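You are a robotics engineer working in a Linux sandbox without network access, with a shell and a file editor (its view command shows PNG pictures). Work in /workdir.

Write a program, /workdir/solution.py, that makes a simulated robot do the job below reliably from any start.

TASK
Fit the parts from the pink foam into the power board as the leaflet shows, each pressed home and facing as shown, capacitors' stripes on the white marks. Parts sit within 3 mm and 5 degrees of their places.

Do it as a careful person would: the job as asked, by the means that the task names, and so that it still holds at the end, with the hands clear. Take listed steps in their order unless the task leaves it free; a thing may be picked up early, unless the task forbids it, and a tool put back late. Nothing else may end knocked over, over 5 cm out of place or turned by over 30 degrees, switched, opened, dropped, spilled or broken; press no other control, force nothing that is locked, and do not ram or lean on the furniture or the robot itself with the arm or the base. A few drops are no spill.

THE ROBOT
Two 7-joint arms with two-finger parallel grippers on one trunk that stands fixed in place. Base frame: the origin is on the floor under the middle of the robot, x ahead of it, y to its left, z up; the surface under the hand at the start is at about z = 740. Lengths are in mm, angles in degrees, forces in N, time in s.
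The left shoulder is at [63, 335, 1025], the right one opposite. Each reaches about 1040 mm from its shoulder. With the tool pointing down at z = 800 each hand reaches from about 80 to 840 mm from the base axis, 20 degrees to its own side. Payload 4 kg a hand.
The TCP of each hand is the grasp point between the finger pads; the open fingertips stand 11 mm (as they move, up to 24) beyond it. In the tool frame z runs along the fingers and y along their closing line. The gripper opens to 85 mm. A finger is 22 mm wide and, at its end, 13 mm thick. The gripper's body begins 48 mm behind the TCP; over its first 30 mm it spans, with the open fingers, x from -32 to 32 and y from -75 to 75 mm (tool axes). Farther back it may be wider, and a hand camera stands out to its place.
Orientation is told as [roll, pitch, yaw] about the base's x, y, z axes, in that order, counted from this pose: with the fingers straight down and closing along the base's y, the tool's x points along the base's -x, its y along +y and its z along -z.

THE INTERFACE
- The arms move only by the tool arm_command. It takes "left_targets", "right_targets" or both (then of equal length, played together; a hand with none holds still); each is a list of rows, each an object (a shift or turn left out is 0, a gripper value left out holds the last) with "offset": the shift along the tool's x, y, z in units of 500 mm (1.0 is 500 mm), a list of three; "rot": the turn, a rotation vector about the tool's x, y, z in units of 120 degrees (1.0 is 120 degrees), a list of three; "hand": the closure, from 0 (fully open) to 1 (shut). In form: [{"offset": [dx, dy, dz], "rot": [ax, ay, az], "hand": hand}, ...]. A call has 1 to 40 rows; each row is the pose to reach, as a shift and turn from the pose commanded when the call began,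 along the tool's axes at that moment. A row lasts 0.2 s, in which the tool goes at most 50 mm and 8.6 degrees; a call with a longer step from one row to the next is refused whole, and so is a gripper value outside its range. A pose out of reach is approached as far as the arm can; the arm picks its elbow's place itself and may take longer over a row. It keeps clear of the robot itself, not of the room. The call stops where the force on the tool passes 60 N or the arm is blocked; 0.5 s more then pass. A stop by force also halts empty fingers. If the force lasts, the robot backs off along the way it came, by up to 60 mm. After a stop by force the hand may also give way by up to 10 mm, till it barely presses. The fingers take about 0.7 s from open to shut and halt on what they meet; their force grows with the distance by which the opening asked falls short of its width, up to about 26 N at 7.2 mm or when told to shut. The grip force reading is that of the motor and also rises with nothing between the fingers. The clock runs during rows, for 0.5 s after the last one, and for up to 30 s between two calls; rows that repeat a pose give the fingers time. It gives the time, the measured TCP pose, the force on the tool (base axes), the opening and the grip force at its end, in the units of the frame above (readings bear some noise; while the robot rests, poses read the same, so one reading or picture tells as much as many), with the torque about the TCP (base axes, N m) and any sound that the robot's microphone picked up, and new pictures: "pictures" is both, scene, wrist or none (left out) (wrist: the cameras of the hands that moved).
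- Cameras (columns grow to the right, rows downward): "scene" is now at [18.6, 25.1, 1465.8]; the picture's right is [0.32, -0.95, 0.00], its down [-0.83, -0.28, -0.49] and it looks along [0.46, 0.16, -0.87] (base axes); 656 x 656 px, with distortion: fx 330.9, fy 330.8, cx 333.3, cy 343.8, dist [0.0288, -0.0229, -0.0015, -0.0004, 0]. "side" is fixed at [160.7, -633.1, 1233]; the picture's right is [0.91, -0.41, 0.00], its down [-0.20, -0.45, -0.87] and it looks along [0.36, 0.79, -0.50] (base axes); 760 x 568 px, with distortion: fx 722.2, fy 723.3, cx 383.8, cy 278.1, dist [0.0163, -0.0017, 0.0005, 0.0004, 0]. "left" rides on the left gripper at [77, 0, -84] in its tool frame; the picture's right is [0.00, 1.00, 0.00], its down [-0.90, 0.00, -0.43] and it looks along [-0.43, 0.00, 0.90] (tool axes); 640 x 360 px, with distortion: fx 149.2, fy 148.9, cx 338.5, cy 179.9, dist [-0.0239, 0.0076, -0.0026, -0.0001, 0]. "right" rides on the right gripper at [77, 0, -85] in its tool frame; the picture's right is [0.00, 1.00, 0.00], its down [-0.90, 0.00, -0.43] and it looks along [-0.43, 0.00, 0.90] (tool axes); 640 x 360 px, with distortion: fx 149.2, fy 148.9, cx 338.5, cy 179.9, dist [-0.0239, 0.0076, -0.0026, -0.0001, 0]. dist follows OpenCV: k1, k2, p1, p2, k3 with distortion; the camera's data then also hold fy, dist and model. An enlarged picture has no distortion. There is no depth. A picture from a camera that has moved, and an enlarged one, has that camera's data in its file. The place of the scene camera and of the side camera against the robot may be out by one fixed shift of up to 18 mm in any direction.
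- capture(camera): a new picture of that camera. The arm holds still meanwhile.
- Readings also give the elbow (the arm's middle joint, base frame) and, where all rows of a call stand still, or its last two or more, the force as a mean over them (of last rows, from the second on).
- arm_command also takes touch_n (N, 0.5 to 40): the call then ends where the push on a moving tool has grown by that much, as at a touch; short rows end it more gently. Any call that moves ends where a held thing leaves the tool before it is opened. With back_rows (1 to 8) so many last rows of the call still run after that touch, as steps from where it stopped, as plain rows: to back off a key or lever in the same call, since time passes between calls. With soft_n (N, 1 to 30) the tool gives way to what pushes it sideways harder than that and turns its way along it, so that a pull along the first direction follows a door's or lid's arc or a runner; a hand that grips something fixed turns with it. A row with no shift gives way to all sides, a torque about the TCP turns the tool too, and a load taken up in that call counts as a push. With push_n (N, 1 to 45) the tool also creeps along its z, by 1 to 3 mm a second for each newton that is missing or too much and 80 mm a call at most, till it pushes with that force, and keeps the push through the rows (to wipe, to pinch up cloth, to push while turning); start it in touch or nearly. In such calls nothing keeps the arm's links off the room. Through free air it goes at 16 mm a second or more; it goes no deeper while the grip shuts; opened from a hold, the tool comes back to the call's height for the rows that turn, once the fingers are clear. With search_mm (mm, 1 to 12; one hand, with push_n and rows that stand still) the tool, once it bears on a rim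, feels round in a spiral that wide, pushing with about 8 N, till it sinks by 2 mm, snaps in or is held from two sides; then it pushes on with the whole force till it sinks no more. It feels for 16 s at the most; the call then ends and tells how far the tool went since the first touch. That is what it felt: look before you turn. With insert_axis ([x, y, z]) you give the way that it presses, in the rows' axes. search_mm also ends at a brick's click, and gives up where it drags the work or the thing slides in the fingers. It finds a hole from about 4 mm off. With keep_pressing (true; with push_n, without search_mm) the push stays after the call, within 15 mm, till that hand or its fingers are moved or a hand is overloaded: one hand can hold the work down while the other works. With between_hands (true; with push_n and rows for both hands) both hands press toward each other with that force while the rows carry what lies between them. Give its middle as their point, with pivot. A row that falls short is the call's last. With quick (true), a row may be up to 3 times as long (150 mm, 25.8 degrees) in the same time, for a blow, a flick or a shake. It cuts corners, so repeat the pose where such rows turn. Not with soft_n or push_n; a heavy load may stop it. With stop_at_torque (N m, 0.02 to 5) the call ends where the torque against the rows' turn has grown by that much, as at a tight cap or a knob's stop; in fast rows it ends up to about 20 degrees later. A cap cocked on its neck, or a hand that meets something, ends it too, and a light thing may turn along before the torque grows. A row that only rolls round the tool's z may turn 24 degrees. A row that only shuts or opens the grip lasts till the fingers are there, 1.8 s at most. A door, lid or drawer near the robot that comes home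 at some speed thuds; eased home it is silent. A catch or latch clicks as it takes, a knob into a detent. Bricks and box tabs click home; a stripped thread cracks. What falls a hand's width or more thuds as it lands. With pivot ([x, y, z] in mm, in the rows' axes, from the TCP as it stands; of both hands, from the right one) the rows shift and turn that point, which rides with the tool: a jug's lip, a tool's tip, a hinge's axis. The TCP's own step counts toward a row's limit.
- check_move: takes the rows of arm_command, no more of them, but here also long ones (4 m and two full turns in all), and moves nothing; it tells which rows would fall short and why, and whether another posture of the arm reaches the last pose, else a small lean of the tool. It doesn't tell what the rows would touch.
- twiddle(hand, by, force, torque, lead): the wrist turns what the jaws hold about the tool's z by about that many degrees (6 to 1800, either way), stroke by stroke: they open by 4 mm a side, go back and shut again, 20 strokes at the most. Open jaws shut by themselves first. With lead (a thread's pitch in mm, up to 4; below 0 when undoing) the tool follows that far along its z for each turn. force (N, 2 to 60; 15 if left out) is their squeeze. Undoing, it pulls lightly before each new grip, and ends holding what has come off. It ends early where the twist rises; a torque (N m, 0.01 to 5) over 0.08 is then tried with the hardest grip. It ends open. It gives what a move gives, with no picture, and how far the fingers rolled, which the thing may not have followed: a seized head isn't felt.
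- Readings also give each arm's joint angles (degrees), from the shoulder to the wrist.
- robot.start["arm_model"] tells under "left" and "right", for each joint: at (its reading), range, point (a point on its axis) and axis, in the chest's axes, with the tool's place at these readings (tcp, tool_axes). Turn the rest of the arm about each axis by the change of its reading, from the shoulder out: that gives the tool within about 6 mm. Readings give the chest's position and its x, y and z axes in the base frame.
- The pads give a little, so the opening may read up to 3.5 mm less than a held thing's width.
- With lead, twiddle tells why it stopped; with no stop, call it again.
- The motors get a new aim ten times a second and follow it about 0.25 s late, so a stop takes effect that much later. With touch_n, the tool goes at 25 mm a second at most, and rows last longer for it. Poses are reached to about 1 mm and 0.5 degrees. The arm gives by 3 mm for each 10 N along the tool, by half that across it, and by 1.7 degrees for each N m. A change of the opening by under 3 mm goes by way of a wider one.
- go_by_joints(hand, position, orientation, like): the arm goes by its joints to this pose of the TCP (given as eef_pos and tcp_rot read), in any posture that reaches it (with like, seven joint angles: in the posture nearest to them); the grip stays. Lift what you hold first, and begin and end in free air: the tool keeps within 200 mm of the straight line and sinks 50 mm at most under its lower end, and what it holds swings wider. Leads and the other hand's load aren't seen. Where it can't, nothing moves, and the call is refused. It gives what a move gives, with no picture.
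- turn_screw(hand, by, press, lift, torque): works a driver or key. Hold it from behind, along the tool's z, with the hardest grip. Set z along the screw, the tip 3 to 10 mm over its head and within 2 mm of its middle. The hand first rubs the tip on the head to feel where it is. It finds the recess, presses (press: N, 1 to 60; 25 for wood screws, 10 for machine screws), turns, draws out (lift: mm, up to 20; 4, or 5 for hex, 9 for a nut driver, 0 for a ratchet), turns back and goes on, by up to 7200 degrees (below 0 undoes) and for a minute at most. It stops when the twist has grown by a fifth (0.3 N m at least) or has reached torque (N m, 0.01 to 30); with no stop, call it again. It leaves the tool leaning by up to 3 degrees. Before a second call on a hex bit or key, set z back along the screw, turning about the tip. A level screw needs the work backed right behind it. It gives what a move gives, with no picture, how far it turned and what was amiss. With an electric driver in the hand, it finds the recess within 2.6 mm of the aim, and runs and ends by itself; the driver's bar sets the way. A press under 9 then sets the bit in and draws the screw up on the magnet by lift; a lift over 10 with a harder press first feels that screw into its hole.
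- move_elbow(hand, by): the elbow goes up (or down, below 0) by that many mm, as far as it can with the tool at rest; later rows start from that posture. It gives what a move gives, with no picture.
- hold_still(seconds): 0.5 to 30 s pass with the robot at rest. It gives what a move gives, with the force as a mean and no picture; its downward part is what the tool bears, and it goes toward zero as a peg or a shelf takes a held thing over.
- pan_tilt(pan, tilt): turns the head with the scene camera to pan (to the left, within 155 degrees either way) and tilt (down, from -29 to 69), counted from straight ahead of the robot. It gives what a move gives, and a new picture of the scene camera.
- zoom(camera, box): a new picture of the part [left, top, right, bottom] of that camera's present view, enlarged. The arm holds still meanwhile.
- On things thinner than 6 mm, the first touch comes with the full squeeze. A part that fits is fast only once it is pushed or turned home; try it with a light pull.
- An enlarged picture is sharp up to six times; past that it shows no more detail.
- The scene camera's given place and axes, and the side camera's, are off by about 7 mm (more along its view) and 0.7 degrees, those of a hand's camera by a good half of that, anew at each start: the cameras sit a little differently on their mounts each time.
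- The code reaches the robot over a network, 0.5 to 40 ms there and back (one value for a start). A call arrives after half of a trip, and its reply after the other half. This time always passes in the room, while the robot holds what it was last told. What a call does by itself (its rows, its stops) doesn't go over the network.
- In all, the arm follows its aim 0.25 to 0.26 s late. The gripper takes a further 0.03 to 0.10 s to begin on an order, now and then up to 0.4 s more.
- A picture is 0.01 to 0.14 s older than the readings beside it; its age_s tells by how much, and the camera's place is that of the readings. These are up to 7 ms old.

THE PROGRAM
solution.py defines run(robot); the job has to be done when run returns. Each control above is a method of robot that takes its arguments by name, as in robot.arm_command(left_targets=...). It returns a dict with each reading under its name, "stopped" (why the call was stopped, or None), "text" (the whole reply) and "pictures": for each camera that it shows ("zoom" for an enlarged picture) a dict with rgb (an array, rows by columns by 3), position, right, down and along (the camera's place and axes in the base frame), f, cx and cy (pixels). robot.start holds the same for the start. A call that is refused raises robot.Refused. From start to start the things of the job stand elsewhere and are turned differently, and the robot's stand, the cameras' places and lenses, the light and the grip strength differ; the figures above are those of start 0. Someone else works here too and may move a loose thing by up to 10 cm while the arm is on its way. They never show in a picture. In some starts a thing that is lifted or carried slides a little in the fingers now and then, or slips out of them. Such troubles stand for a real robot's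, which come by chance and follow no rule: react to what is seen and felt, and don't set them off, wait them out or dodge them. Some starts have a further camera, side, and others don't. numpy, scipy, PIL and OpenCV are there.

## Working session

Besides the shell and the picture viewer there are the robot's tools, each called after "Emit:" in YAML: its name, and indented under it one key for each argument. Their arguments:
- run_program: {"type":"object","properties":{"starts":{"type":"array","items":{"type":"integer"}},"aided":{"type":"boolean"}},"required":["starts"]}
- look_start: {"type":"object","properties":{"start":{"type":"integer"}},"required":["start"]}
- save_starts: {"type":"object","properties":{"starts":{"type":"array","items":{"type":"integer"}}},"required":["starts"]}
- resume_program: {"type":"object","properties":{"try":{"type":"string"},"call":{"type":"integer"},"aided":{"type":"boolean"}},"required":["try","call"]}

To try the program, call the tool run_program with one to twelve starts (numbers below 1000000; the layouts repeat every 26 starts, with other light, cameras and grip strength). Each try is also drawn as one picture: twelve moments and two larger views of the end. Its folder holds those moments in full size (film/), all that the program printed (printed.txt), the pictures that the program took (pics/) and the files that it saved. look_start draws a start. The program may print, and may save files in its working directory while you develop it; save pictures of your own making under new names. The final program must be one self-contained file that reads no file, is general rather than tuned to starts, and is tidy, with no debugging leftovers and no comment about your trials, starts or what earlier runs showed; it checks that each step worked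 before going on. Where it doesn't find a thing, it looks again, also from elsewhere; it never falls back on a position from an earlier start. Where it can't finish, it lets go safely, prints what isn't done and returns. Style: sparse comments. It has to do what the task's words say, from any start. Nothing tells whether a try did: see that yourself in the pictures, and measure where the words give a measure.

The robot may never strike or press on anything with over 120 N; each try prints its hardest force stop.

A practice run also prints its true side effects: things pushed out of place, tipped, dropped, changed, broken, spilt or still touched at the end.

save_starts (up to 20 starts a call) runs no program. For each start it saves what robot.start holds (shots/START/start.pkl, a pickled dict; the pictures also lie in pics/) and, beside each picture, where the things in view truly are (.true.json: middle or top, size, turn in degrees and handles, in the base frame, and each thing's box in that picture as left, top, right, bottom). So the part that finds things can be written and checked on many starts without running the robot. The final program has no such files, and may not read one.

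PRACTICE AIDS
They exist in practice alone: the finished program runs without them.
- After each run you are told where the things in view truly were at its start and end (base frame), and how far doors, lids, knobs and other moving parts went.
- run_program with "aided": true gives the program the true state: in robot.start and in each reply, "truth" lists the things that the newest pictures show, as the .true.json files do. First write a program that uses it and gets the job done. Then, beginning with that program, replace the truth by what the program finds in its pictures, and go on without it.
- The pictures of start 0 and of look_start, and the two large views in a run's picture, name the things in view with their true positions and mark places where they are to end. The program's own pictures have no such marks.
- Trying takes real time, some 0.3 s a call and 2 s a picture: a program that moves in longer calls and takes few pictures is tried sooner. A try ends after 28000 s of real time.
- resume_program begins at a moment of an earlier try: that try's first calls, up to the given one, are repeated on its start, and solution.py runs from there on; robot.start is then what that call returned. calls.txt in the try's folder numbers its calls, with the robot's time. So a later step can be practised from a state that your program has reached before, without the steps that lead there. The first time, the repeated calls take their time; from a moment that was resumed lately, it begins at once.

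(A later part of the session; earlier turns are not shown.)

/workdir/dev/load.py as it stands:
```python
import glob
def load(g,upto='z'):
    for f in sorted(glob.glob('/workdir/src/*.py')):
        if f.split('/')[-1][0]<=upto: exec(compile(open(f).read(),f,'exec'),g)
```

```bash
cd /workdir; sed -n 240,460p src/f_job.py; cat dev/harness.py dev/fake.py
```

```text
        sights = [Sight(self.look(eye, centre, 5), kind, centre) for eye in self.arms]
        axes = np.c_[np.cross(arm.pose.R[:, 1], pose.R[:, 2]), arm.pose.R[:, 1], pose.R[:, 2]]
        doubt = dict(spread=(2.5, 0.5, 2.5, 1, 6, 10 if kind.rolls else 1), axes=axes, least_shown=0.4)
        pose, score, _ = settle(kind, sights, pose, turns_over, **doubt)
        if score < 0.1:
            raise Trouble(f'the {kind.name} was not recognised in the hand')
        arm.hold = arm.pose.inv() @ pose

    def meeting(self, giver, index):
        """Poses of both hands for a hand-over, and the side of the taker's camera."""
        taker, kind, hold = self.other(giver), giver.load.kind, giver.hold
        apart = angle(hold.R[:, 2], -Z)
        for (lean, centre), share in itertools.product(self.stations(), (0.5, 0.35, 0.65)):
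            R = lean @ turn(X, taker.sign * share * apart) @ upright(centre, taker.sign * 90).R
            give = Pose(centre - R @ hold(kind.middle), R)
            for side in (1, -1):
                take, width = taking(kind, give @ hold, give.R[:, 1], side)
                rise = self.clearance(centre, [give(self.outline(giver)), take(hand_points(width + 10))]) * Z
                ready = take.moved(rise).along(-HOVER * Z)
                rows, q = self.path(taker, ready, points=hand_points(60))
                if rows and taker.chain.room(q) > 12 and self.can_stand(giver, give.moved(rise)) and \
                        self.seat_poses(taker, index, take.inv() @ give @ hold, width + 6, ready, q):
                    return give.moved(rise), ready, side
        raise Trouble(f'there is no way to hand the {kind.name} over')

    def can_stand(self, arm, pose):
        rows, q = self.path(arm, pose)
        return bool(rows) and arm.chain.room(q) > 12

    def hand_over(self, giver, index):
        taker, part = self.other(giver), giver.load
        give, ready, side = self.meeting(giver, index)
        self.travel(giver, give)
        self.travel(taker, ready, 60)
        self.measure(giver, False)
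        pose = giver.pose @ giver.hold
        take, width = taking(part.kind, pose, giver.pose.R[:, 1], side)
        pads = pose.inv()(giver.pose([(x, 0, fingertip(giver.width)) for x in (-PAD, PAD)]))
        free = part.kind.height - pads[:, 2].max()
        if free < 5 or angle(pose.R[:, 2], -giver.pose.R[:, 2]) < 70:
            raise Trouble(f'the {part.kind.name} sits badly in the hand')
        take = take.along(min(free - lip(part.kind) + 0.3, 0) * Z)
        near = take.along(-(lip(part.kind) + 3) * Z)
        self.line(taker, near, width + 10)
        self.trim(taker, near, 0.7)
        if self.creep(taker, take) > 2:
            raise Trouble(f'the taking hand met something beside the {part.kind.name}')
        self.trim(taker, take, 0.5)
        self.grip(taker, 0)
        if abs(taker.width - width + 0.5) > 2.5:
            self.grip(taker, width + 10)
            raise Trouble(f'the taking hand did not close on the {part.kind.name} as planned')
        taker.load, taker.hold, giver.load = part, seated(part.kind, taker.pose.inv() @ pose, taker.width), None
        self.grip(giver, giver.width + 14)
        self.line(giver, giver.aim.along(-HOVER * Z))
        self.grip(giver, 60)

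    def present(self, arm):
        """Shows a hand's load to the other hand's camera."""
        other, kind, hold = self.other(arm), arm.load.kind, arm.hold
        self.park(other)
        for (lean, centre), yaw in itertools.product(self.stations(), (180, 0)):
            R = lean @ turn(X, -45 * arm.sign) @ upright(centre, yaw).R
            show = Pose(centre - R @ hold(kind.middle), R)
            R = lean @ turn(X, 45 * arm.sign) @ upright(centre, 90 * arm.sign).R
            watch = Pose(centre, R).along((8, 0, -45 - kind.radius))
            rise = self.clearance(centre, [show(self.outline(arm)), watch(hand_points(60))]) * Z
            if self.can_stand(arm, show.moved(rise)) and self.can_stand(other, watch.moved(rise)):
                self.travel(arm, show.moved(rise))
                return self.travel(other, watch.moved(rise), 60)
        raise Trouble(f'there is no way to show the {kind.name} to the other hand')

    def check_holes(self, index, view):
        """Shifts the board to where its empty holes are seen. Tells whether they were."""
        bench, spot = self.bench, self.bench.slot(index).p
        holes = bench.board(bench.holes([k for k in range(len(SLOTS)) if k not in bench.fitted]))
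        dots = view.on_level(find_dots(view, spot, printed_board), spot[2])
        shift, count = best_shift(holes[np.linalg.norm(holes - spot, axis=1) < 60, :2], dots[:, :2], 3, 0.8)
        if count >= 2:
            bench.set_board(bench.board.moved((*shift, 0)))
        return count >= 2

    def find_board(self):
        self.park(self.right)
        views = self.circle(self.left, self.bench.board.p, CALIBRATION[::3])
        self.bench.place_board(views)

    def insert(self, arm, index):
        """Sets the load's pins in their holes and pushes. Tells whether the part went in."""
        bench, kind = self.bench, arm.load.kind
        self.line(arm, arm.aim.along(-25 * Z))
        if arm is self.right:
            self.park(self.left)
        goals = self.seat_poses(arm, index, arm.hold, arm.width + 6)
        if not goals:
            raise Trouble(f'there is no way to seat the {kind.name}')
        seat = bench.board.inv() @ goals[0]
        aside = goals[0].moved((HOVER + 5) * Z - (25 + kind.radius / 2) * levelled(goals[0]).R[:, 0])
        self.travel(arm, aside if self.path(arm, aside)[0] else goals[0].moved(HOVER * Z))
        self.check_holes(index, self.look(arm, bench.slot(index).p, 3))
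        goal = bench.board @ seat
        self.travel(arm, goal.moved(HOVER * Z))
        self.line(arm, goal.moved((PIN + 12) * Z))
        if self.creep(arm, goal.moved((PIN + 2.5) * Z)) < 1.5:
            self.trim(arm, goal.moved((PIN + 2.5) * Z), 0.3)
            reply = self.play(arm, [arm.aim] * 3, push_n=15, search_mm=3, insert_axis=(-arm.aim.R[2]).tolist())
            miss = arm.pose.p - goal.p
            if np.linalg.norm(miss[:2]) < 3.5 and miss[2] < (4 if 'snap' in reply['text'] else 1.5):
                return True
        self.line(arm, arm.aim.moved(HOVER * Z), step=10)
        return False

    def press(self, arm, index):
        """Lets go of the part, presses it home and checks how it stands."""
        bench, part = self.bench, arm.load
        kind, slot, arm.load = part.kind, bench.slot(index), None
        part.pose, bench.fitted[index] = slot, part
        self.grip(arm, arm.width + 6)
        self.line(arm, arm.aim.along(-22 * Z))
        top = Pose(slot((0, 0, kind.height + fingertip(0))), levelled(arm.aim).R)
        self.line(arm, top.moved(9 * Z), 0)
        self.grip(arm, 0)
        self.creep(arm, top.moved(-6 * Z), 12)
        proud = arm.pose.p[2] - top.p[2]
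        self.line(arm, top.moved(HOVER * Z), 60)
        sights = bench.sights(kind, [self.look(arm, part.middle, 5)], part.middle, without=part)
        pose, score, margin = settle(kind, sights, slot, False, spread=(1, 1, 1, 1, 1, 3), axes=slot.R)
        if abs(proud) > 2 or score < 0.1 or differ(kind, pose, slot) > 90 and margin > 0.02:
            part.pose = pose
            bench.loose.append(bench.fitted.pop(index))
            raise Trouble(f'the {kind.name} does not sit as it should')

    # The order of the work

    def fetch(self, index):
        """One try at bringing a part, held by its top, before both cameras. Gives the arm that holds it, if any."""
        kind, takers = SLOTS[index][0], self.takers(index)
        parts = [part for part in self.bench.loose if part.kind is kind]
        if not parts:
            raise Lost(f'no {kind.name} was found')
        part, taker = min(parts, key=lambda part: 0.3 * len(part.failed) - part.score), min(takers, key=takers.get)
        self.inspect(part, taker if part.pose.R[2, 2] > 0.8 else self.other(taker))
        grasp = self.plan(part, index)
        if grasp is None:
            part.failed.append(part.pose)
            return self.make_room(part)
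        self.pick(grasp)
        if grasp.role == 'move':
            return self.put_down(grasp.arm)
        if grasp.role == 'give':
            self.hand_over(grasp.arm, index)
            return self.other(grasp.arm)
        self.present(grasp.arm)
        return grasp.arm

    def make_room(self, part):
        gap = lambda other: part.hull.distance(other.hull.corners).min()
        for other in sorted((other for other in self.bench.loose if other is not part and gap(other) < 35), key=gap):
            self.inspect(other, self.right)
            grasp = self.plan(other)
            if grasp:
                self.pick(grasp)
                return self.put_down(grasp.arm)
        raise Trouble(f'no grasp was found for the {part.kind.name}')

    def fit(self, index):
        arm = self.fetch(index)
        for _ in range(3) if arm else ():
            self.measure(arm, False)
            if self.insert(arm, index):
                return self.press(arm, index)
            self.present(arm)
        if arm:
            raise Trouble(f'the {SLOTS[index][0].name} did not go into its holes')

    def let_go(self):
        """Backs the hands off, and lays down what they hold."""
        for arm in sorted(self.arms, key=lambda arm: arm.load is not None):
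            if not arm.load:
                self.grip(arm, max(arm.opening, arm.width + 6))
            if np.linalg.norm(arm.aim.p - arm.home) > 20:
                self.line(arm, arm.aim.along(-HOVER * Z))
        for arm in self.arms:
            if arm.load:
                self.put_down(arm)

    def work(self):
        self.prepare()
        first = 0
        for step in STEPS:
            indices, first = range(first, first + len(step)), first + len(step)
            for _ in range(12 + 4 * len(step)):
                left = [index for index in indices if index not in self.bench.fitted]
                if not left:
                    break
                try:
                    self.fit(left[0])
                except Trouble as trouble:
                    print('trying again:', trouble)
                    self.let_go()
                    if isinstance(trouble, Lost):
                        self.search_again()
            else:
                raise Trouble('a step of the leaflet could not be finished')


def run(robot):
    job = Job(robot)
    try:
        job.work()
    except Trouble as trouble:
        print('stopped:', trouble)
    for arm in job.arms:
        job.park(arm)
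    missing = [kind.name for index, (kind, _) in enumerate(SLOTS) if index not in job.bench.fitted]
    print('not fitted: ' + ', '.join(missing) if missing else 'all parts are fitted')
"""Development harness: runs the job with logging and fit overlays."""
import sys, os, time, pickle, traceback; sys.path.insert(0,'/workdir/dev')
import load, spy
load.load(globals())
np.set_printoptions(precision=1,suppress=True,linewidth=200)
KEY={k:n for n,k in KINDS.items()}
_run=run; S=None; COUNT=[0]; CTX=[]; SHOTS=[]
def ev(*a):
    S.log('>>',*a)
    with open('events.txt','a') as f: print('#%d'%S.n,*a,file=f)
def ov(sight,kind,pose,label,size=200):
    view=sight.view; reach=kind.radius*1.25+4
    w=Window(view.pose.p,pose(kind.middle),reach,reach/(size//2)*0.9999)
    im=cv2.warpPerspective(view.rgb,view.matrix[:,:3]@w.to_ray,(w.size,)*2,flags=cv2.INTER_CUBIC|cv2.WARP_INVERSE_MAP)
    near,owner,normal=w.draw([s.placed(pose) for s in kind.solids])
    e=np.zeros(near.shape,bool)
    for a,b in((np.s_[1:],np.s_[:-1]),(np.s_[:,1:],np.s_[:,:-1])):
        e[a]|=(owner[a]!=owner[b])|((owner[a]>=0)&((normal[a]*normal[b]).sum(-1)<0.8))
    im[e]=(im[e]*0.5+np.array([255,0,255])*0.5).astype(np.uint8)
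    cv2.putText(im,label,(2,12),0,0.4,(0,0,0),3); cv2.putText(im,label,(2,12),0,0.4,(255,255,255),1)
    return im[:size,:size]
def dump(name,kind,sights,pose0,pose,kw):
    """What is needed to repeat a fit offline."""
    vs=[dict(file=s.view.file,fix=(s.view.lens.fix.p,s.view.lens.fix.R),gain=s.view.lens.gain,told=(s.view.told.p,s.view.told.R),f=s.view.f,centre=s.view.centre,
             covers=[(c.corners.astype(np.float32),c.paint,c.planes.astype(np.float32)) for c in s.covers]) for s in sights]
    with open('fits.pkl','ab') as f: pickle.dump(dict(name=name,n=S.n,kind=KEY[kind],views=vs,pose0=(pose0.p,pose0.R),pose=(pose.p,pose.R),kw=kw),f)
_settle=settle
def settle(kind,sights,pose,turns_over=True,**kw):
    t=time.process_time(); r=_settle(kind,sights,pose,turns_over,**kw); name=CTX[-1]
    d=pose.inv()@r[0]
    ev(' fit',name,KEY[kind],'score %.2f margin %.2f'%r[1:],'mid',r[0](kind.middle),'z',(r[0].R[:,2]*10),'d',d(kind.middle)-kind.middle,rotvec(d.R),'cpu %.1f'%(time.process_time()-t))
    os.makedirs('fit',exist_ok=True)
    cv2.imwrite('fit/%04d_%s_%s.jpg'%(S.n,name,KEY[kind]),np.hstack([ov(s,kind,r[0],'%d %s %.2f %.2f'%(S.n,name[:4],*r[1:])) for s in sights])[...,::-1])
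    dump(name,kind,sights,pose,r[0],dict(kw,turns_over=turns_over))
    return r
_refine=refine
def refine(kind,sights,pose,*a,**kw):
    r=_refine(kind,sights,pose,*a,**kw)
    if CTX and sys._getframe(1).f_code.co_name in('pick','has_slid'):
        name=sys._getframe(1).f_code.co_name; d=pose.inv()@r[0]
        ev(' fit',name,KEY[kind],'score %.2f'%r[1],'d',d(kind.middle)-kind.middle,rotvec(d.R))
        os.makedirs('fit',exist_ok=True)
        cv2.imwrite('fit/%04d_%s_%s.jpg'%(S.n,name,KEY[kind]),np.hstack([ov(s,kind,r[0],'%d %s %.2f'%(S.n,name[:4],r[1])) for s in sights])[...,::-1])
        dump(name,kind,sights,pose,r[0],kw)
    return r
_view=View.__init__
def view_init(self,picture,*a,**k): _view(self,picture,*a,**k); self.file=S.zooms if S else 0
View.__init__=view_init
def wrapm(name,after=None):
    fn=getattr(Job,name)
    def w(self,*a,**k):
        CTX.append(name); S.tag=name
        try: r=fn(self,*a,**k)
        except Trouble as e:
            if not getattr(e,'told',0): ev('TROUBLE in',name,type(e).__name__,e); e.told=1
            raise
        finally: CTX.pop()
        if after: after(self,r,*a,**k)
        return r
    setattr(Job,name,w)
def stock(j,r,views):
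    b=j.bench; ev('stock',len(b.loose),'foam',b.foam.p,b.foam_size,'board',b.board.p,'%.1f'%heading(b.board.R[:,0]),'table %.1f'%b.table,' '.join('%s%.2f%s'%(KEY[p.kind],p.score,p.middle.round().astype(int)) for p in b.loose),'cpu %.0f'%time.process_time())
    g=Grid(b.foam.p+[0,60,0],(300,480),1.0); acc=np.zeros(g.shape+(3,),np.float32); wt=np.zeros(g.shape,np.float32)
    for v in views:
        f=v.flatten(v.rgb,g,748); m=v.flatten((~v.silhouette(v.covers,5)).astype(np.float32),g,748)>.99
        ww=(m*np.exp(-(np.linalg.norm(g.points(740)-v.pose.p,axis=-1)-300)/8)).astype(np.float32); acc+=f*ww[...,None]; wt+=ww
    im=(acc/np.maximum(wt,1e-35)[...,None]).astype(np.uint8)
    for p in b.loose: cv2.polylines(im,[cv2.convexHull(((p.hull.corners[:,:2]-g.low)/g.step).astype(np.int32))],True,(255,0,255),1)
    im=np.rot90(im,1)[:,::-1].copy()
    for p in b.loose:
        c=(p.middle[:2]-g.low)/g.step; cv2.putText(im,KEY[p.kind],(int(g.shape[0]-c[1])+12,int(g.shape[1]-c[0])-8),0,.45,(255,255,255),1)
    cv2.imwrite('stock_%04d.jpg'%S.n,im[...,::-1])
    cv2.imwrite('relief_%04d.png'%S.n,np.rot90(np.clip((b.relief()-b.table)*1.5,0,255).astype(np.uint8),1)[:,::-1])
def planned(j,g,part,*a_):
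    b=j.bench
    with open('plans.pkl','ab') as f: pickle.dump(dict(n=S.n,foam=(b.foam.p,b.foam.R),size=b.foam_size,board=(b.board.p,b.board.R),table=b.table,tall=cv2.imencode('.png',np.clip(b.tall,0,255).astype(np.uint8))[1],
        parts=[(KEY[p.kind],p.pose.p,p.pose.R) for p in b.loose],which=b.loose.index(part),fitted=list(b.fitted),arms=[(a.q,a.aim.p,a.aim.R) for a in j.arms],a=a_),f)
    ev('plan',KEY[part.kind],'NONE' if g is None else f'{g.role} {g.arm.side} cost {g.cost:.1f} tilt {angle(g.pose.R[:,2],-Z):.0f} w {g.width:.1f}/{g.opening:.0f} at {g.pose.p}')
class Enough(Exception): pass
def fitted(j,r,index):
    ev('== fit',index,KEY[SLOTS[index][0]],'DONE' if index in j.bench.fitted else 'not yet','clock',S.clock,'cpu %.0f'%time.process_time(),'q3',j.left.q[2],j.right.q[2])
    if len(j.bench.fitted)>=LIMIT or time.time()-S.t0>SECONDS: raise Enough()
def held(j,r,*a):
    for arm in j.arms:
        if arm.load: ev(' held',arm.side,'w',arm.width,'at',arm.hold.p,'z',arm.hold.R[:,2]*10)
wrapm('take_stock',stock); wrapm('plan',planned); wrapm('fit',fitted); wrapm('pick',held); wrapm('hand_over',held)
_ch=Job.check_holes
def ch(self,index,view):
    p=self.bench.board.p.copy(); r=_ch(self,index,view); ev(' holes',r,self.bench.board.p-p); return r
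Job.check_holes=ch
_creep=Job.creep
def cr(self,arm,goal,*a):
    r=_creep(self,arm,goal,*a); ev(' creep',CTX[-1],'short %.1f'%r,'err',arm.pose.p-goal.p); return r
Job.creep=cr
wrapm('insert',lambda j,r,arm,index: ev(' insert',r,arm.side,'part at',j.bench.slot(index).inv()((arm.pose@arm.hold).p),S.last))
for n in('prepare','inspect','put_down','measure','present','press','let_go','search_again','make_room','fetch','meeting'): wrapm(n)
LIMIT=99; SECONDS=1e9
def run(robot):
    global S
    S=spy.Spy(robot)
    try: _run(S)
    except Enough: pass
    except Exception:
        ev('CRASH',traceback.format_exc()); print('CRASH')
    ev('end clock',S.clock,'real %.0f'%(time.time()-S.t0),'cpu %.0f'%time.process_time())
"""Kinematic stand-in for the robot, to test planning and routing without vision."""
from data2 import *
import json, collections, traceback
class Refused(Exception): pass
class FakeRobot:
    Refused=Refused
    def __init__(s,start):
        s.start=start; s.ch={h:Chain(start,h) for h in('left','right')}; s.q={h:np.array(start[h+'_joint angles']) for h in s.ch}
        s.aim={h:s.ch[h].forward(s.q[h])[0] for h in s.ch}; s.w={h:85. for h in s.ch}; s.t=0; s.job=None; s.jumps=0; s.ext=[]; s.near=1e9
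    def reply(s,text='',stopped=None):
        r={'stopped':stopped,'text':text}
        for h in s.ch:
            p=s.aim[h]; r[h+'_eef_pos']=p.p; r[h+'_tcp_rot']=Rotation.from_matrix(p.R@TOOL_DOWN).as_euler('xyz',degrees=True); r[h+'_joint angles']=s.q[h]; r[h+'_width']=s.w[h]
        return r
    def links(s,h):
        pose,pts,_=s.ch[h].forward(s.q[h]); P=[pts[1],pts[3],pts[5],pose.along(-150*Z).p]
        return np.vstack([np.linspace(a,b,8) for a,b in zip(P,P[1:])])
    def arm_command(s,**kw):
        h='left' if 'left_targets' in kw else 'right'; rows=kw[h+'_targets']; base=last=s.aim[h]; s.t+=0.5+0.2*len(rows); assert 0<len(rows)<=40
        for row in rows:
            pose=base@Pose(np.array(row['offset'])*500,from_rotvec(np.array(row['rot'])*120)); d,a=pose.gap(last); assert d<=50 and a<=8.6,(d,a)
            for t in(.5,1):
                mid=Pose(last.p+(pose.p-last.p)*t,from_rotvec(rotvec(pose.R@last.R.T)*t)@last.R); q=s.ch[h].follow(s.q[h],mid)
                if q is None or np.abs(q).max()>175 or q[3]>145 or abs(q[5])>117: print('   FAKE: falls short',h,q,pose.p); s.aim[h]=last; return s.reply(stopped='short')
                s.q[h]=q
            last=pose; s.ext.append(s.q[h])
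            gap=np.linalg.norm(s.links('left')[:,None]-s.links('right'),axis=-1).min(); s.near=min(s.near,gap)
        s.aim[h]=last
        if 'hand' in rows[-1]:
            s.w[h]=85*(1-rows[-1]['hand']); j=s.job
            if s.w[h]<1:
                for p in j.bench.loose+[a.load for a in j.arms if a.load]:
                    pose=next((s.aim[a.side]@a.hold for a in j.arms if a.load is p),p.pose); pts=(last.inv()@pose)(p.kind.skin)
                    if np.linalg.norm(pts.mean(0)-[0,0,22])<p.kind.radius+12:
                        m,w,_=contact(pts,fingertip(20))
                        if abs(m)<5: s.w[h]=max(s.w[h],w)
        if 'push_n' in kw: s.aim[h]=last.moved(-(PIN+2.5)*Z); s.t+=2; return s.reply('snap','sank')
        return s.reply()
    def move_elbow(s,hand,by):
        ch,q=s.ch[hand],s.q[hand]; s.t+=2
        for _ in range(60):
            pose,pts,axes=ch.forward(q); J=np.vstack([np.cross(axes,pose.p-pts).T/300,axes.T]); n=np.linalg.svd(J)[2][-1]
            c=[ch.follow(q+k*n,s.aim[hand]) for k in(3,-3)]; c=[x for x in c if x is not None and np.abs(x).max()<175]
            best=max(c+[q],key=lambda x:ch.forward(x)[1][3][2])
            if best is q: break
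            q=best
        s.q[hand]=q; return s.reply()
    def go_by_joints(s,hand,position,orientation,like):
        s.jumps+=1; print('   FAKE: jump',hand,s.q[hand],s.aim[hand].p); goal=upright(position,orientation[2]); q=np.array(like,float)
        for _ in range(5): q=s.ch[hand].follow(q,goal) if s.ch[hand].follow(q,goal) is not None else q+[0,0,0,0,0,0,20]
        s.q[hand]=q; s.aim[hand]=goal; return s.reply()
class FakeJob(Job):
    def look(s,*a): s.robot.t+=.1
    def look_wide(s,*a): pass
    def recognise(s,*a): pass
    def measure(s,*a): pass
    def check_holes(s,*a): return True
    def search_again(s): s.overview(np.zeros(3))
    def prepare(s):
        n=len(s.overview(np.zeros(3))); a=len(s.circle(s.left,s.bench.board.p,CALIBRATION)); s.park(s.left); b=len(s.circle(s.right,s.bench.foam.p,CALIBRATION))
        if (n,a,b)!=(6,6,6): print('   views',n,a,b)
    def plan(s,part,index=None):
        g=Job.plan(s,part,index); s.story.append(KEY[part.kind]+':'+('NONE' if g is None else g.role[0]+g.arm.side[0].upper()+'%.0f'%g.cost)); return g
    def creep(s,arm,goal,touch=5):
        s.line(arm,goal.moved({3:4,12:6,5:0}[touch]*Z),step=3); return 0
Bench.sights=lambda *a,**k:[1]
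def refine(kind,sights,pose,*a,**k): return pose,1
def settle(kind,sights,pose,*a,**k): return pose,1,1
import data; data.refine=refine; data.settle=settle
def layout(s,donor=None):
    B=pickle.load(open(f'/tmp/bench{donor or s}.pkl','rb')); start=pickle.load(open(f'/workdir/shots/{s}/start.pkl','rb'))
    r=FakeRobot(start); job=r.job=FakeJob(r); job.story=[]; foam,board=Pose(*B['foam']),Pose(*B['board']); d=np.zeros(3)
    if donor:
        T=[t for f in glob.glob(f'/workdir/shots/{s}/pics/*.true.json') for j in [json.load(open(f))] for t in (j['things'] if isinstance(j,dict) else j)]
        b=[t for t in T if 'board' in t['name']][0]; board=Pose([*b['centre'][:2],770],turn(Z,b['yaw']))
        d=(np.array([t for t in T if 'rect' in t['name']][0]['centre'])-[20,25,0]-foam.p)*[1,1,0]
    b=job.bench=Bench(foam.moved(d),B['size'],board); b.tall=B['tall'].astype(np.float32)
    b.loose=[Part(KINDS[k],Pose(p+d,R)) for k,p,R in B['parts']]
    for p in b.loose:
        if not donor and abs(p.pose.R[2,2])<0.15 or donor:
            pts=p.pose(p.kind.skin); p.pose=p.pose.moved(max((b.floor[b.grid.cells(pts)]-pts[:,2])[p.kind.skin[:,2]>0].max(),0)*Z*(abs(p.pose.R[2,2])<0.15)*(np.ptp(b.floor[b.grid.cells(pts)])<1))
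    return job
if __name__=='__main__':
    for a in sys.argv[1:]:
        s=int(a); t=time.process_time(); job=layout(s,None if s in S12 else 2); print('==',s,flush=True)
        try: job.work()
        except Trouble as e: print('   stopped',e)
        except Exception: traceback.print_exc()
        E=np.array(job.robot.ext)
        print('  ',len(job.bench.fitted),'t %.0f cpu %.0f'%(job.robot.t,time.process_time()-t),'arms gap %.0f'%job.robot.near,'j3 %.0f..%.0f j5 %.0f..%.0f'%(E[:,2].min(),E[:,2].max(),E[:,4].min(),E[:,4].max()),' '.join(job.story),flush=True)
```

View /workdir/start0/pics/000_scene.png

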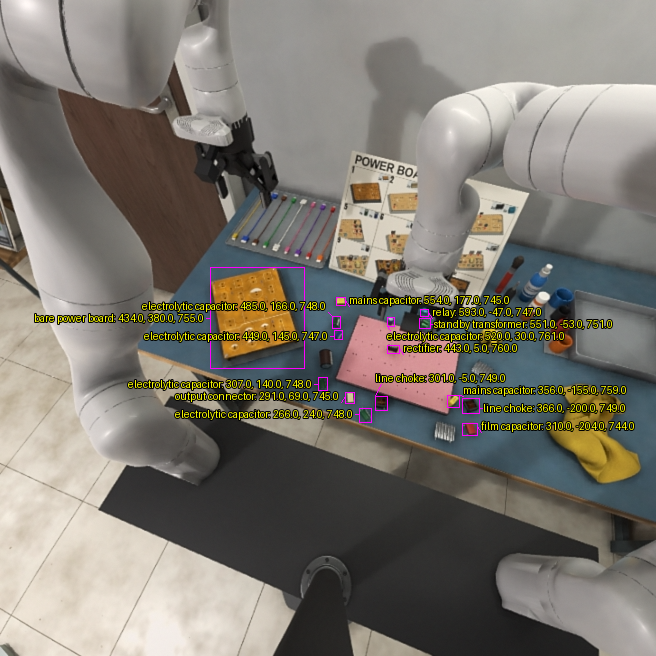

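```bash
cd /workdir; ls runs; cat runs/014_start2/events.txt | cut -c1-330; cat dev/spy.py dev/load.py dev/sheet.py dev/data2.py
```

```text
006_start1
007_start1
008_start27
008_start53
009_start1
010_start27
011_start1
011_start9
012_start1
012_start10
012_start13
012_start15
012_start16
012_start19
012_start2
012_start20
012_start21
012_start22
012_start24
012_start9
013_start1
013_start10
013_start20
014_start10
014_start2
015_start9
#58 stock 19 foam [ 424.  -120.   752.7] [194. 266.] board [458.9 257.9 769.7] 74.1 table 739.7 T10.36[ 424 -212  767] HS0.38[ 426 -285  748] LF0.43[306 -21 749] LF0.42[ 547 -184  749] C10.35[568 -51 755] AC0.49[ 318 -357  746] BD0.41[444 -95 763] C30.38[ 476 -313  746] C20.33[ 591 -289  747] T20.34[ 300 -242  751] RY0.33[ 303 -
#65  fit inspect AC score 0.45 margin 0.04 mid [ 317.9 -357.1  745.4] z [-2.2 -9.7 -0.2] d [-0.1  0.2 -0. ] [  -0.3   -2.1 -178.9] cpu 0.9
#65 plan AC give right cost 3.8 tilt 14 w 14.0/20 at [ 320.9 -340.3  768.7]
#67  fit pick AC score 0.37 d [ 0.2  0.3 -0.2] [-0.8  0.2  0.2]
#71  creep pick short -1.2 err [ 0.4 -1.1 -0.9]
#75  held right w 13.9 at [-5.   0.  25.1] z [-9.7  0.   2.5]
#81  fit measure AC score 0.24 margin 0.29 mid [ 408.3 -118.7  818.6] z [1.5 7.8 6.1] d [-0.2 -0.8  0. ] [-0.9  0.5  0.1] cpu 0.2
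#84  creep hand_over short -0.6 err [ 0.1 -0.6 -0.3]
#89  held left w 9.8 at [ 0.1 -0.  31.6] z [  0.1   0.  -10. ]
#91  fit measure AC score 0.27 margin 0.28 mid [ 408.3 -118.1  818.5] z [1.5 7.8 6.1] d [ 0.1 -0.6  0.2] [-0.2  0.1  0. ] cpu 0.2
#94  holes True [ 0.2 -0.3  0. ]
#94  fit has_slid AC score -0.17 d [ 1.2 -0.4  0.9] [ 0.3 10.2 -0.3]
#100  insert True part at [-0.1 -0.1  0.8] the left tool went since the first touch: [0.1, 0.2, -3.8] heard: snap stopped in row 3 (left hand): it sank and bears again, or is held from two sides; the commanded pos
#105  creep press short 5.8 err [0.  0.  5.8]
#107  fit press AC score 0.15 margin 0.21 mid [490.5 141.  776.4] z [-0.   0.1 10. ] d [-0.6  0.   0.2] [-0.2  0.4  0.6] cpu 0.1
#107 == fit 0 AC DONE clock 153.7 cpu 62 q3 14.1 26.2
#116  fit inspect DC score 0.49 margin 0.10 mid [568.7  43.7 745.8] z [ 2.5 -9.7  0. ] d [-0.  -0.1 -0. ] [  0.1  -0.  179.3] cpu 0.7
#116 plan DC give right cost 1.5 tilt 1 w 22.0/32 at [565.3  55.3 765.9]
#118  fit pick DC score 0.42 d [ 0.4  0.3 -0.6] [ 0.7  0.1 -1.4]
#122  creep pick short -0.5 err [ 0.1  1.1 -0.4]
#128  held right w 22.2 at [-5.4 -0.  21. ] z [-10.  -0.  -0.]
#132  fit measure DC score 0.18 margin 0.12 mid [ 409.9 -118.7  814.3] z [1.8 7.1 6.8] d [ 0.  -0.7  0.7] [ 0.3  0.4 -0.5] cpu 0.2
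#137  creep hand_over short 0.9 err [-0.4  0.6  1. ]
#142  held left w 10.2 at [ 0.5  0.  31.9] z [  0.1  -0.  -10. ]
#144  fit measure DC score 0.22 margin 0.28 mid [ 410.1 -119.5  813.8] z [1.8 7.1 6.8] d [-0.4 -0.2 -0.8] [-0.2 -0.1 -0.3] cpu 0.2
#147  holes True [0.4 0.5 0. ]
#147  fit has_slid DC score -0.01 d [ 0.3 -0.1 -0.1] [ 0.4 -0.5  0.3]
#153  insert True part at [-0.7  0.1  0.3] the left tool went since the first touch: [0.1, 0.0, -3.7] heard: snap stopped in row 3 (left hand): it sank and bears again, or is held from two sides; the commanded pos
#158  creep press short 5.6 err [ 0.7 -0.1  5.6]
#160  fit press DC score 0.21 margin 0.21 mid [468.6 362.4 776.2] z [ 0.1  0.  10. ] d [-1.2 -0.2  0. ] [0.5 0.4 0.3] cpu 0.1
#160 == fit 1 DC DONE clock 221.6 cpu 68 q3 12.6 18.2
#167  fit inspect C4 score 0.34 margin 0.07 mid [600.6 -15.1 744. ] z [-2.1 -9.8 -0.3] d [ 0.  -0.  -0.1] [ -0.8  -0.2 178.4] cpu 0.4
#167 plan C4 give right cost 2.5 tilt 3 w 24.0/30 at [601.9  -4.8 766.6]
#170  fit pick C4 score 0.40 d [-0.5  0.5  0.4] [-2.5 -0.1 -1. ]
#174  creep pick short -0.3 err [ 0.8  1.  -0.1]
#178  held right w 24.1 at [-2.6 -0.  22.3] z [-10.   0.   0.]
#183  fit measure C4 score 0.28 margin 0.29 mid [ 410.4 -119.1  815.8] z [1.9 6.9 7. ] d [ 0.1 -0.8  0.6] [ 1.5  0.3 -1.2] cpu 0.2
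#187  creep hand_over short 0.5 err [-1.3 -0.1  1.4]
#194  held left w 9.3 at [ 0.6 -0.  33.8] z [ -0.1   0.  -10. ]
#196  fit measure C4 score 0.13 margin 0.23 mid [ 410.1 -119.1  816. ] z [1.8 6.8 7.1] d [-0.2  0.3  0.2] [ 0.6 -0.8 -0.4] cpu 0.2
#199  holes True [-0.4 -0.4  0. ]
#199  fit has_slid C4 score -0.01 d [ 0.8  0.7 -0.8] [-0.7 -9.7 -0.1]
#199  insert False part at [-33.6   0.2  50.5] the left tool went since the first touch: [0.1, 0.0, -3.7] heard: snap stopped in row 3 (left hand): it sank and bears again, or is held from two sides; the commanded pos
#205  fit measure C4 score 0.14 margin 0.24 mid [ 408.7 -119.6  816.6] z [1.6 7.1 6.9] d [-0.2  0.3 -0.3] [-0.9  1.6  0.5] cpu 0.2
#208  holes True [0.1 0.2 0. ]
#208  fit has_slid C4 score 0.00 d [ 0.6  0.2 -0.4] [ -0.1 -11.9  -0.3]
#208  insert False part at [-34.4   1.3  50.2] the left tool went since the first touch: [0.1, 0.0, -3.7] heard: snap stopped in row 3 (left hand): it sank and bears again, or is held from two sides; the commanded pos
#214  fit measure C4 score 0.15 margin 0.22 mid [ 409.2 -120.1  815.6] z [1.6 7.  7. ] d [ 0.   0.3 -0.5] [-0.7  0.2  0.3] cpu 0.2
#217  holes True [-0.1 -0.1  0. ]
#217  fit has_slid C4 score -0.01 d [ 1.3 -0.2 -0.5] [ -0.1 -11.   -0.1]
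#217  insert False part at [-33.3  -0.8  51.2] the left tool went since the first touch: [0.1, 0.0, -3.7] heard: snap stopped in row 3 (left hand): it sank and bears again, or is held from two sides; the commanded pos
#221 TROUBLE in fit Trouble the film capacitor did not go into its holes
#229  creep put_down short 7.9 err [-0.4 -2.   7.9]
#242  fit inspect C4 score 0.30 margin 0.07 mid [ 365.9 -136.4  765.1] z [-10.   -0.7  -0.1] d [-0.6  0.3 -0.5] [178.1   1.3  -5.7] cpu 0.3
#242 plan C4 give right cost 1.1 tilt 1 w 9.0/19 at [ 376.7 -135.6  779.7]
#245  fit pick C4 score 0.39 d [ 0.7 -0.   0.1] [ 0.3  0.4 -0.4]
#250  creep pick short -1.2 err [ 2.1 -0.4 -0.9]
#255  held right w 9.0 at [-2.5  0.  14.2] z [-10.  -0.   0.]
#255 TROUBLE in meeting Trouble there is no way to hand the film capacitor over
#260  creep put_down short 4.3 err [ 3.2 -0.1  4.3]
#271  fit inspect C4 score 0.38 margin 0.10 mid [ 385.8 -134.3  765. ] z [-10.   -0.7  -0.1] d [ 0.1  0.  -0. ] [  0.3   0.3 180. ] cpu 0.3
#271 plan C4 give right cost 1.1 tilt 0 w 9.0/19 at [ 396.7 -133.5  779.5]
#273  fit pick C4 score 0.38 d [-0.7 -0.   0.1] [-0.7  0.2 -0.3]
#276  creep pick short -0.0 err [-1.  -1.2  0.1]
#280  held right w 8.9 at [-2.3 -0.  14.6] z [-10.   0.  -0.]
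#280 TROUBLE in meeting Trouble there is no way to hand the film capacitor over
#285  creep put_down short 4.2 err [-0.7 -0.4  4.2]
#296  fit inspect C4 score 0.30 margin 0.08 mid [ 382.1 -135.7  764.9] z [-10.   -0.7   0.2] d [0.  0.1 0.1] [   1.     0.1 -179.7] cpu 0.3
#296 plan C4 move left cost 3.0 tilt 1 w 9.0/19 at [ 382.3 -135.6  779.4]
#296 TROUBLE in pick Trouble the right arm found no way back
#299 TROUBLE in inspect Trouble the film capacitor is out of reach
#309  fit inspect C4 score 0.31 margin 0.09 mid [ 382.1 -135.9  764.3] z [-10.   -0.7  -0.1] d [-0.  -0.1  0.1] [  1.   -0.1 179.9] cpu 0.2
#309 plan C4 move left cost 3.0 tilt 1 w 9.0/19 at [ 381.9 -135.7  779.2]
#309 TROUBLE in pick Trouble the right arm found no way back
#319  fit inspect C4 score 0.32 margin 0.06 mid [ 382.4 -135.8  764.9] z [-10.   -0.7  -0.1] d [-0.2 -0.2  0. ] [ -1.   -0.8 179.9] cpu 0.4
#319 plan C4 move left cost 3.0 tilt 1 w 9.0/19 at [ 382.3 -135.6  779.4]
#319 TROUBLE in pick Trouble the right arm found no way back
#322 TROUBLE in inspect Trouble the film capacitor is out of reach
#332  fit inspect C4 score 0.35 margin 0.08 mid [ 382.5 -135.8  764.6] z [-10.   -0.7  -0.1] d [0.3 0.2 0.1] [  -1.2   -0.5 -179.9] cpu 0.4
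#332 plan C4 move left cost 3.0 tilt 1 w 9.0/19 at [ 382.3 -135.5  779.2]
#332 TROUBLE in pick Trouble the right arm found no way back
#341  fit inspect C4 score 0.38 margin 0.07 mid [ 382.2 -135.8  764.5] z [-10.   -0.7   0.1] d [-0.  -0.1  0.1] [ -1.2  -0.4 179.6] cpu 0.4
#341 plan C4 move left cost 3.0 tilt 1 w 9.0/19 at [ 382.4 -135.6  779.1]
#341 TROUBLE in pick Trouble the right arm found no way back
#350  fit inspect C4 score 0.37 margin 0.09 mid [ 382.6 -136.   764.4] z [-10.   -0.7  -0.2] d [-0.  -0.  -0.1] [   0.6   -0.2 -179.8] cpu 0.4
#350 plan C4 move left cost 3.1 tilt 2 w 9.0/19 at [ 382.2 -135.7  779.4]
#350 TROUBLE in pick Trouble the right arm found no way back
#359  fit inspect C4 score 0.34 margin 0.07 mid [ 382.5 -135.8  764.8] z [-10.   -0.8  -0.1] d [0.  0.1 0.1] [   0.4    0.3 -180. ] cpu 0.4
#359 plan C4 move left cost 3.0 tilt 1 w 9.0/19 at [ 382.4 -135.6  779.3]
#359 TROUBLE in pick Trouble the right arm found no way back
#368  fit inspect C4 score 0.35 margin 0.07 mid [ 382.5 -135.9  764.4] z [-10.   -0.8  -0.1] d [-0.1 -0.1  0. ] [  -0.     0.3 -180. ] cpu 0.4
#368 plan C4 move left cost 3.1 tilt 1 w 9.0/19 at [ 382.3 -135.6  779.3]
#368 TROUBLE in pick Trouble the right arm found no way back
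#377  fit inspect C4 score 0.33 margin 0.07 mid [ 382.6 -135.8  764.4] z [-10.   -0.7  -0.1] d [ 0.3 -0.1 -0.2] [  1.6  -0.  179.8] cpu 0.4
#377 plan C4 move left cost 3.1 tilt 1 w 9.0/19 at [ 382.4 -135.4  779.3]
#377 TROUBLE in pick Trouble the right arm found no way back
#386  fit inspect C4 score 0.36 margin 0.07 mid [ 382.5 -135.7  764.9] z [-10.   -0.7  -0.1] d [-0.1 -0.1  0.2] [   1.1    0.8 -179.9] cpu 0.4
#386 plan C4 move left cost 3.0 tilt 1 w 9.0/19 at [ 382.3 -135.5  779.4]
#386 TROUBLE in pick Trouble the right arm found no way back
#395  fit inspect C4 score 0.36 margin 0.08 mid [ 382.6 -135.8  764.5] z [-10.   -0.6  -0.2] d [-0.1 -0.  -0.3] [  -2.8    0.  -179.7] cpu 0.2
#395 plan C4 move left cost 3.1 tilt 2 w 9.0/19 at [ 382.2 -135.5  779.4]
#395 TROUBLE in pick Trouble the right arm found no way back
#404  fit inspect C4 score 0.34 margin 0.07 mid [ 382.6 -135.9  765.1] z [-10.   -0.8  -0.1] d [ 0.  0. -0.] [  -1.4   -0.5 -180. ] cpu 0.2
#404 plan C4 move left cost 3.1 tilt 1 w 9.0/19 at [ 382.5 -135.6  779.5]
#404 TROUBLE in pick Trouble the right arm found no way back
#413  fit inspect C4 score 0.35 margin 0.07 mid [ 382.6 -136.   764.6] z [-10.   -0.8  -0.1] d [ 0.1 -0.1  0. ] [  -0.5   -0.2 -179.6] cpu 0.2
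#413 plan C4 move left cost 3.1 tilt 1 w 9.0/19 at [ 382.5 -135.7  779.2]
#413 TROUBLE in pick Trouble the right arm found no way back
#422  fit inspect C4 score 0.35 margin 0.07 mid [ 382.4 -135.9  764.8] z [-10.   -0.7  -0.1] d [-0.1  0.   0.1] [ -0.9  -0.4 179.7] cpu 0.2
#422 plan C4 move left cost 3.1 tilt 1 w 9.0/19 at [ 382.2 -135.6  779.3]
#422 TROUBLE in pick Trouble the right arm found no way back
#431  fit inspect C4 score 0.35 margin 0.08 mid [ 382.3 -136.   764.7] z [-10.   -0.7  -0. ] d [0.  0.  0.1] [ -0.4   0.1 180. ] cpu 0.2
#431 plan C4 move left cost 3.0 tilt 1 w 9.0/19 at [ 382.2 -135.7  779.2]
#431 TROUBLE in pick Trouble the right arm found no way back
#440  fit inspect C4 score 0.34 margin 0.07 mid [ 382.4 -135.7  764.6] z [-10.   -0.6  -0.1] d [ 0. -0. -0.] [  0.8  -0.7 179.7] cpu 0.2
#440 plan C4 move left cost 3.0 tilt 1 w 9.0/19 at [ 382.2 -135.5  779.2]
#440 TROUBLE in pick Trouble the right arm found no way back
#449  fit inspect C4 score 0.35 margin 0.10 mid [ 382.4 -135.9  764.6] z [-10.   -0.8  -0.2] d [0.2 0.1 0.2] [  0.1   0.2 179.8] cpu 0.4
#449 plan C4 move left cost 3.1 tilt 1 w 9.0/19 at [ 382.1 -135.7  779.3]
#449 TROUBLE in pick Trouble the right arm found no way back
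#458  fit inspect C4 score 0.33 margin 0.06 mid [ 382.6 -135.8  764.5] z [-10.   -0.7  -0.1] d [ 0.1  0.1 -0.1] [  0.1   0.6 179.7] cpu 0.2
#458 plan C4 move left cost 3.1 tilt 1 w 9.0/19 at [ 382.3 -135.5  779.3]
#458 TROUBLE in pick Trouble the right arm found no way back
#467  fit inspect C4 score 0.34 margin 0.05 mid [ 382.5 -135.9  764.5] z [-10.   -0.8  -0.2] d [-0.1 -0.1 -0.1] [   0.7   -0.1 -179.6] cpu 0.2
#467 plan C4 move left cost 3.1 tilt 1 w 9.0/19 at [ 382.2 -135.7  779.2]
#467 TROUBLE in pick Trouble the right arm found no way back
#470 CRASH Traceback (most recent call last):
  File "/workdir/dev/harness.py", line 101, in run
    try: _run(S)
         ~~~~^^^
  File "/workdir/src/f_job.py", line 457, in run
    job.park(arm)
    ~~~~~~~~^^^^^
  File "/workdir/src/d_arm.py", line 220, in park
    raise Trouble(f'the {arm.side} arm found no way back')
harness.Trouble: the right arm found no way back

#470 end clock 654.9 real 1005 cpu 195
"""Development wrapper: logs every call."""
import pickle, time, numpy as np
SKIP=('left_','right_','chest','head','clock','left joints','right joints','left pose','right pose')
class Spy:
    def __init__(s,robot):
        s.r=robot; s.start=robot.start; s.Refused=robot.Refused; s.n=0; s.zooms=0; s.clock=0; s.last=''; s.tag=None; s.f=open('log.txt','a'); s.t0=time.time(); s.truth=robot.start.get('truth')
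        with open('start.pkl','wb') as f: pickle.dump(robot.start,f)
    def log(s,*a): print(*a,file=s.f,flush=True)
    def __getattr__(s,name):
        fn=getattr(s.r,name)
        def call(**kw):
            try: r=fn(**kw)
            except s.Refused as e:
                s.log('REFUSED',name,e); raise
            s.n+=1; s.truth=r.get('truth',s.truth); s.clock=r.get('clock',s.clock); s.zooms+=name=='zoom'
            rec={k:v for k,v in r.items() if k not in('pictures','text')}
            rec['pics']={c:{k:v for k,v in p.items() if k!='rgb'} for c,p in r['pictures'].items()}
            rec.update(n=s.n,name=name,kw={k:v for k,v in kw.items() if not k.endswith('targets')},tag=s.tag)
            with open('recs.pkl','ab') as f: pickle.dump(rec,f)
            ex=[l[:110] for l in r['text'].split('\n') if not l.startswith(SKIP)]
            o=''
            for h in('left','right'):
                if h+'_targets' in kw or kw.get('hand')==h:
                    o+=f" {h[0].upper()}{len(kw.get(h+'_targets',[]))} {r[h+'_eef_pos']} {r[h+'_tcp_rot']} F{r.get(h+'_mean force',r[h+'_ft_force'])} w{r[h+'_width']} q{np.round(r[h+'_joint angles']).astype(int)}"
            if name=='zoom': ex=[kw['camera'],s.zooms]
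            if 'push_n' in kw: s.last=' '.join(ex)[:170]
            s.log(f"#{s.n} {name[:4]} t={r.get('clock','')} rt={time.time()-s.t0:.0f}",o,{k:v for k,v in kw.items() if k.endswith(('_n','_mm'))} or '',*ex)
            return r
        return call
import glob
def load(g,upto='z'):
    for f in sorted(glob.glob('/workdir/src/*.py')):
        if f.split('/')[-1][0]<=upto: exec(compile(open(f).read(),f,'exec'),g)
import sys,glob,cv2,numpy as np
# sheet.py run pattern from to [width]
d,pat,a,b=sys.argv[1:5]; W=int(sys.argv[5]) if len(sys.argv)>5 else 1600
fs=[f for dd in d.split(',') for f in sorted(glob.glob(f'/workdir/runs/{dd}/fit/*{pat}*.jpg')) if int(a)<=int(f.split('/')[-1][:4])<=int(b)]
rows=[[]]; w=0
for f in fs:
    im=cv2.imread(f)
    if w+im.shape[1]>W: rows.append([]); w=0
    rows[-1].append(im); w+=im.shape[1]
M=np.vstack([np.pad(np.hstack(r),((0,2),(0,W-sum(i.shape[1] for i in r)),(0,0))) for r in rows[:7]])
cv2.imwrite('/workdir/pics/sheet.png',M); print(len(fs),len(rows))
from data import *
def rpose(r,s): return Pose(r[s+'_eef_pos'],Rotation.from_euler('xyz',r[s+'_tcp_rot'],degrees=True).as_matrix()@TOOL_DOWN)
def cviews(d,tag,L):
    R=recs(d); last=None; st={}
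    for r in R:
        if r.get('left_eef_pos') is not None: last=r
        st[r['n']]=last
    V=views(d,tag,L)
    for v in V:
        r=st[v.rec['n']]; v.covers=[s.placed(rpose(r,h)) for h in('left','right') for s in hand_solids(r[h+'_width'])]
    return V
def sviews(d,L):
    V=cviews(d,'survey',L); P=pics(d,'survey'); out=[]
    for k in range(0,len(V),4):
        v=View(stitch(P[k:k+4]),V[k].lens,V[k].covers); v.cam=V[k].cam; out.append(v)
    return out
def mosaic(V,g,z):
    acc=np.zeros(g.shape+(3,)); w=np.zeros(g.shape)
    for v in V:
        f=v.flatten(v.rgb.astype(np.float32),g,z); m=v.flatten((~v.silhouette(v.covers,5)).astype(np.float32),g,z)>.99
        ww=m*np.exp(-np.linalg.norm(g.points(740)-v.pose.p,axis=-1)/8); acc+=f*ww[...,None]; w+=ww
    return (acc/np.maximum(w,1e-99)[...,None]).astype(np.uint8)
def up(im): return np.rot90(im,1)[:,::-1].copy()
KEY={k:n for n,k in KINDS.items()}
def bench(s):
    d,T,L,F,O=setup(s); V=sviews(d,L); C=cviews(d,'calright',L); D=cviews(d,'calleft',L)
    foam,size=find_face([(v,1) for v in V],pinkish,F[2]); board,bs=find_face([(v,1) for v in V+D],orange,O[2])
    b=Bench(foam,size,board); b.place_board(D); b.bs=bs
    return b,V,T
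```

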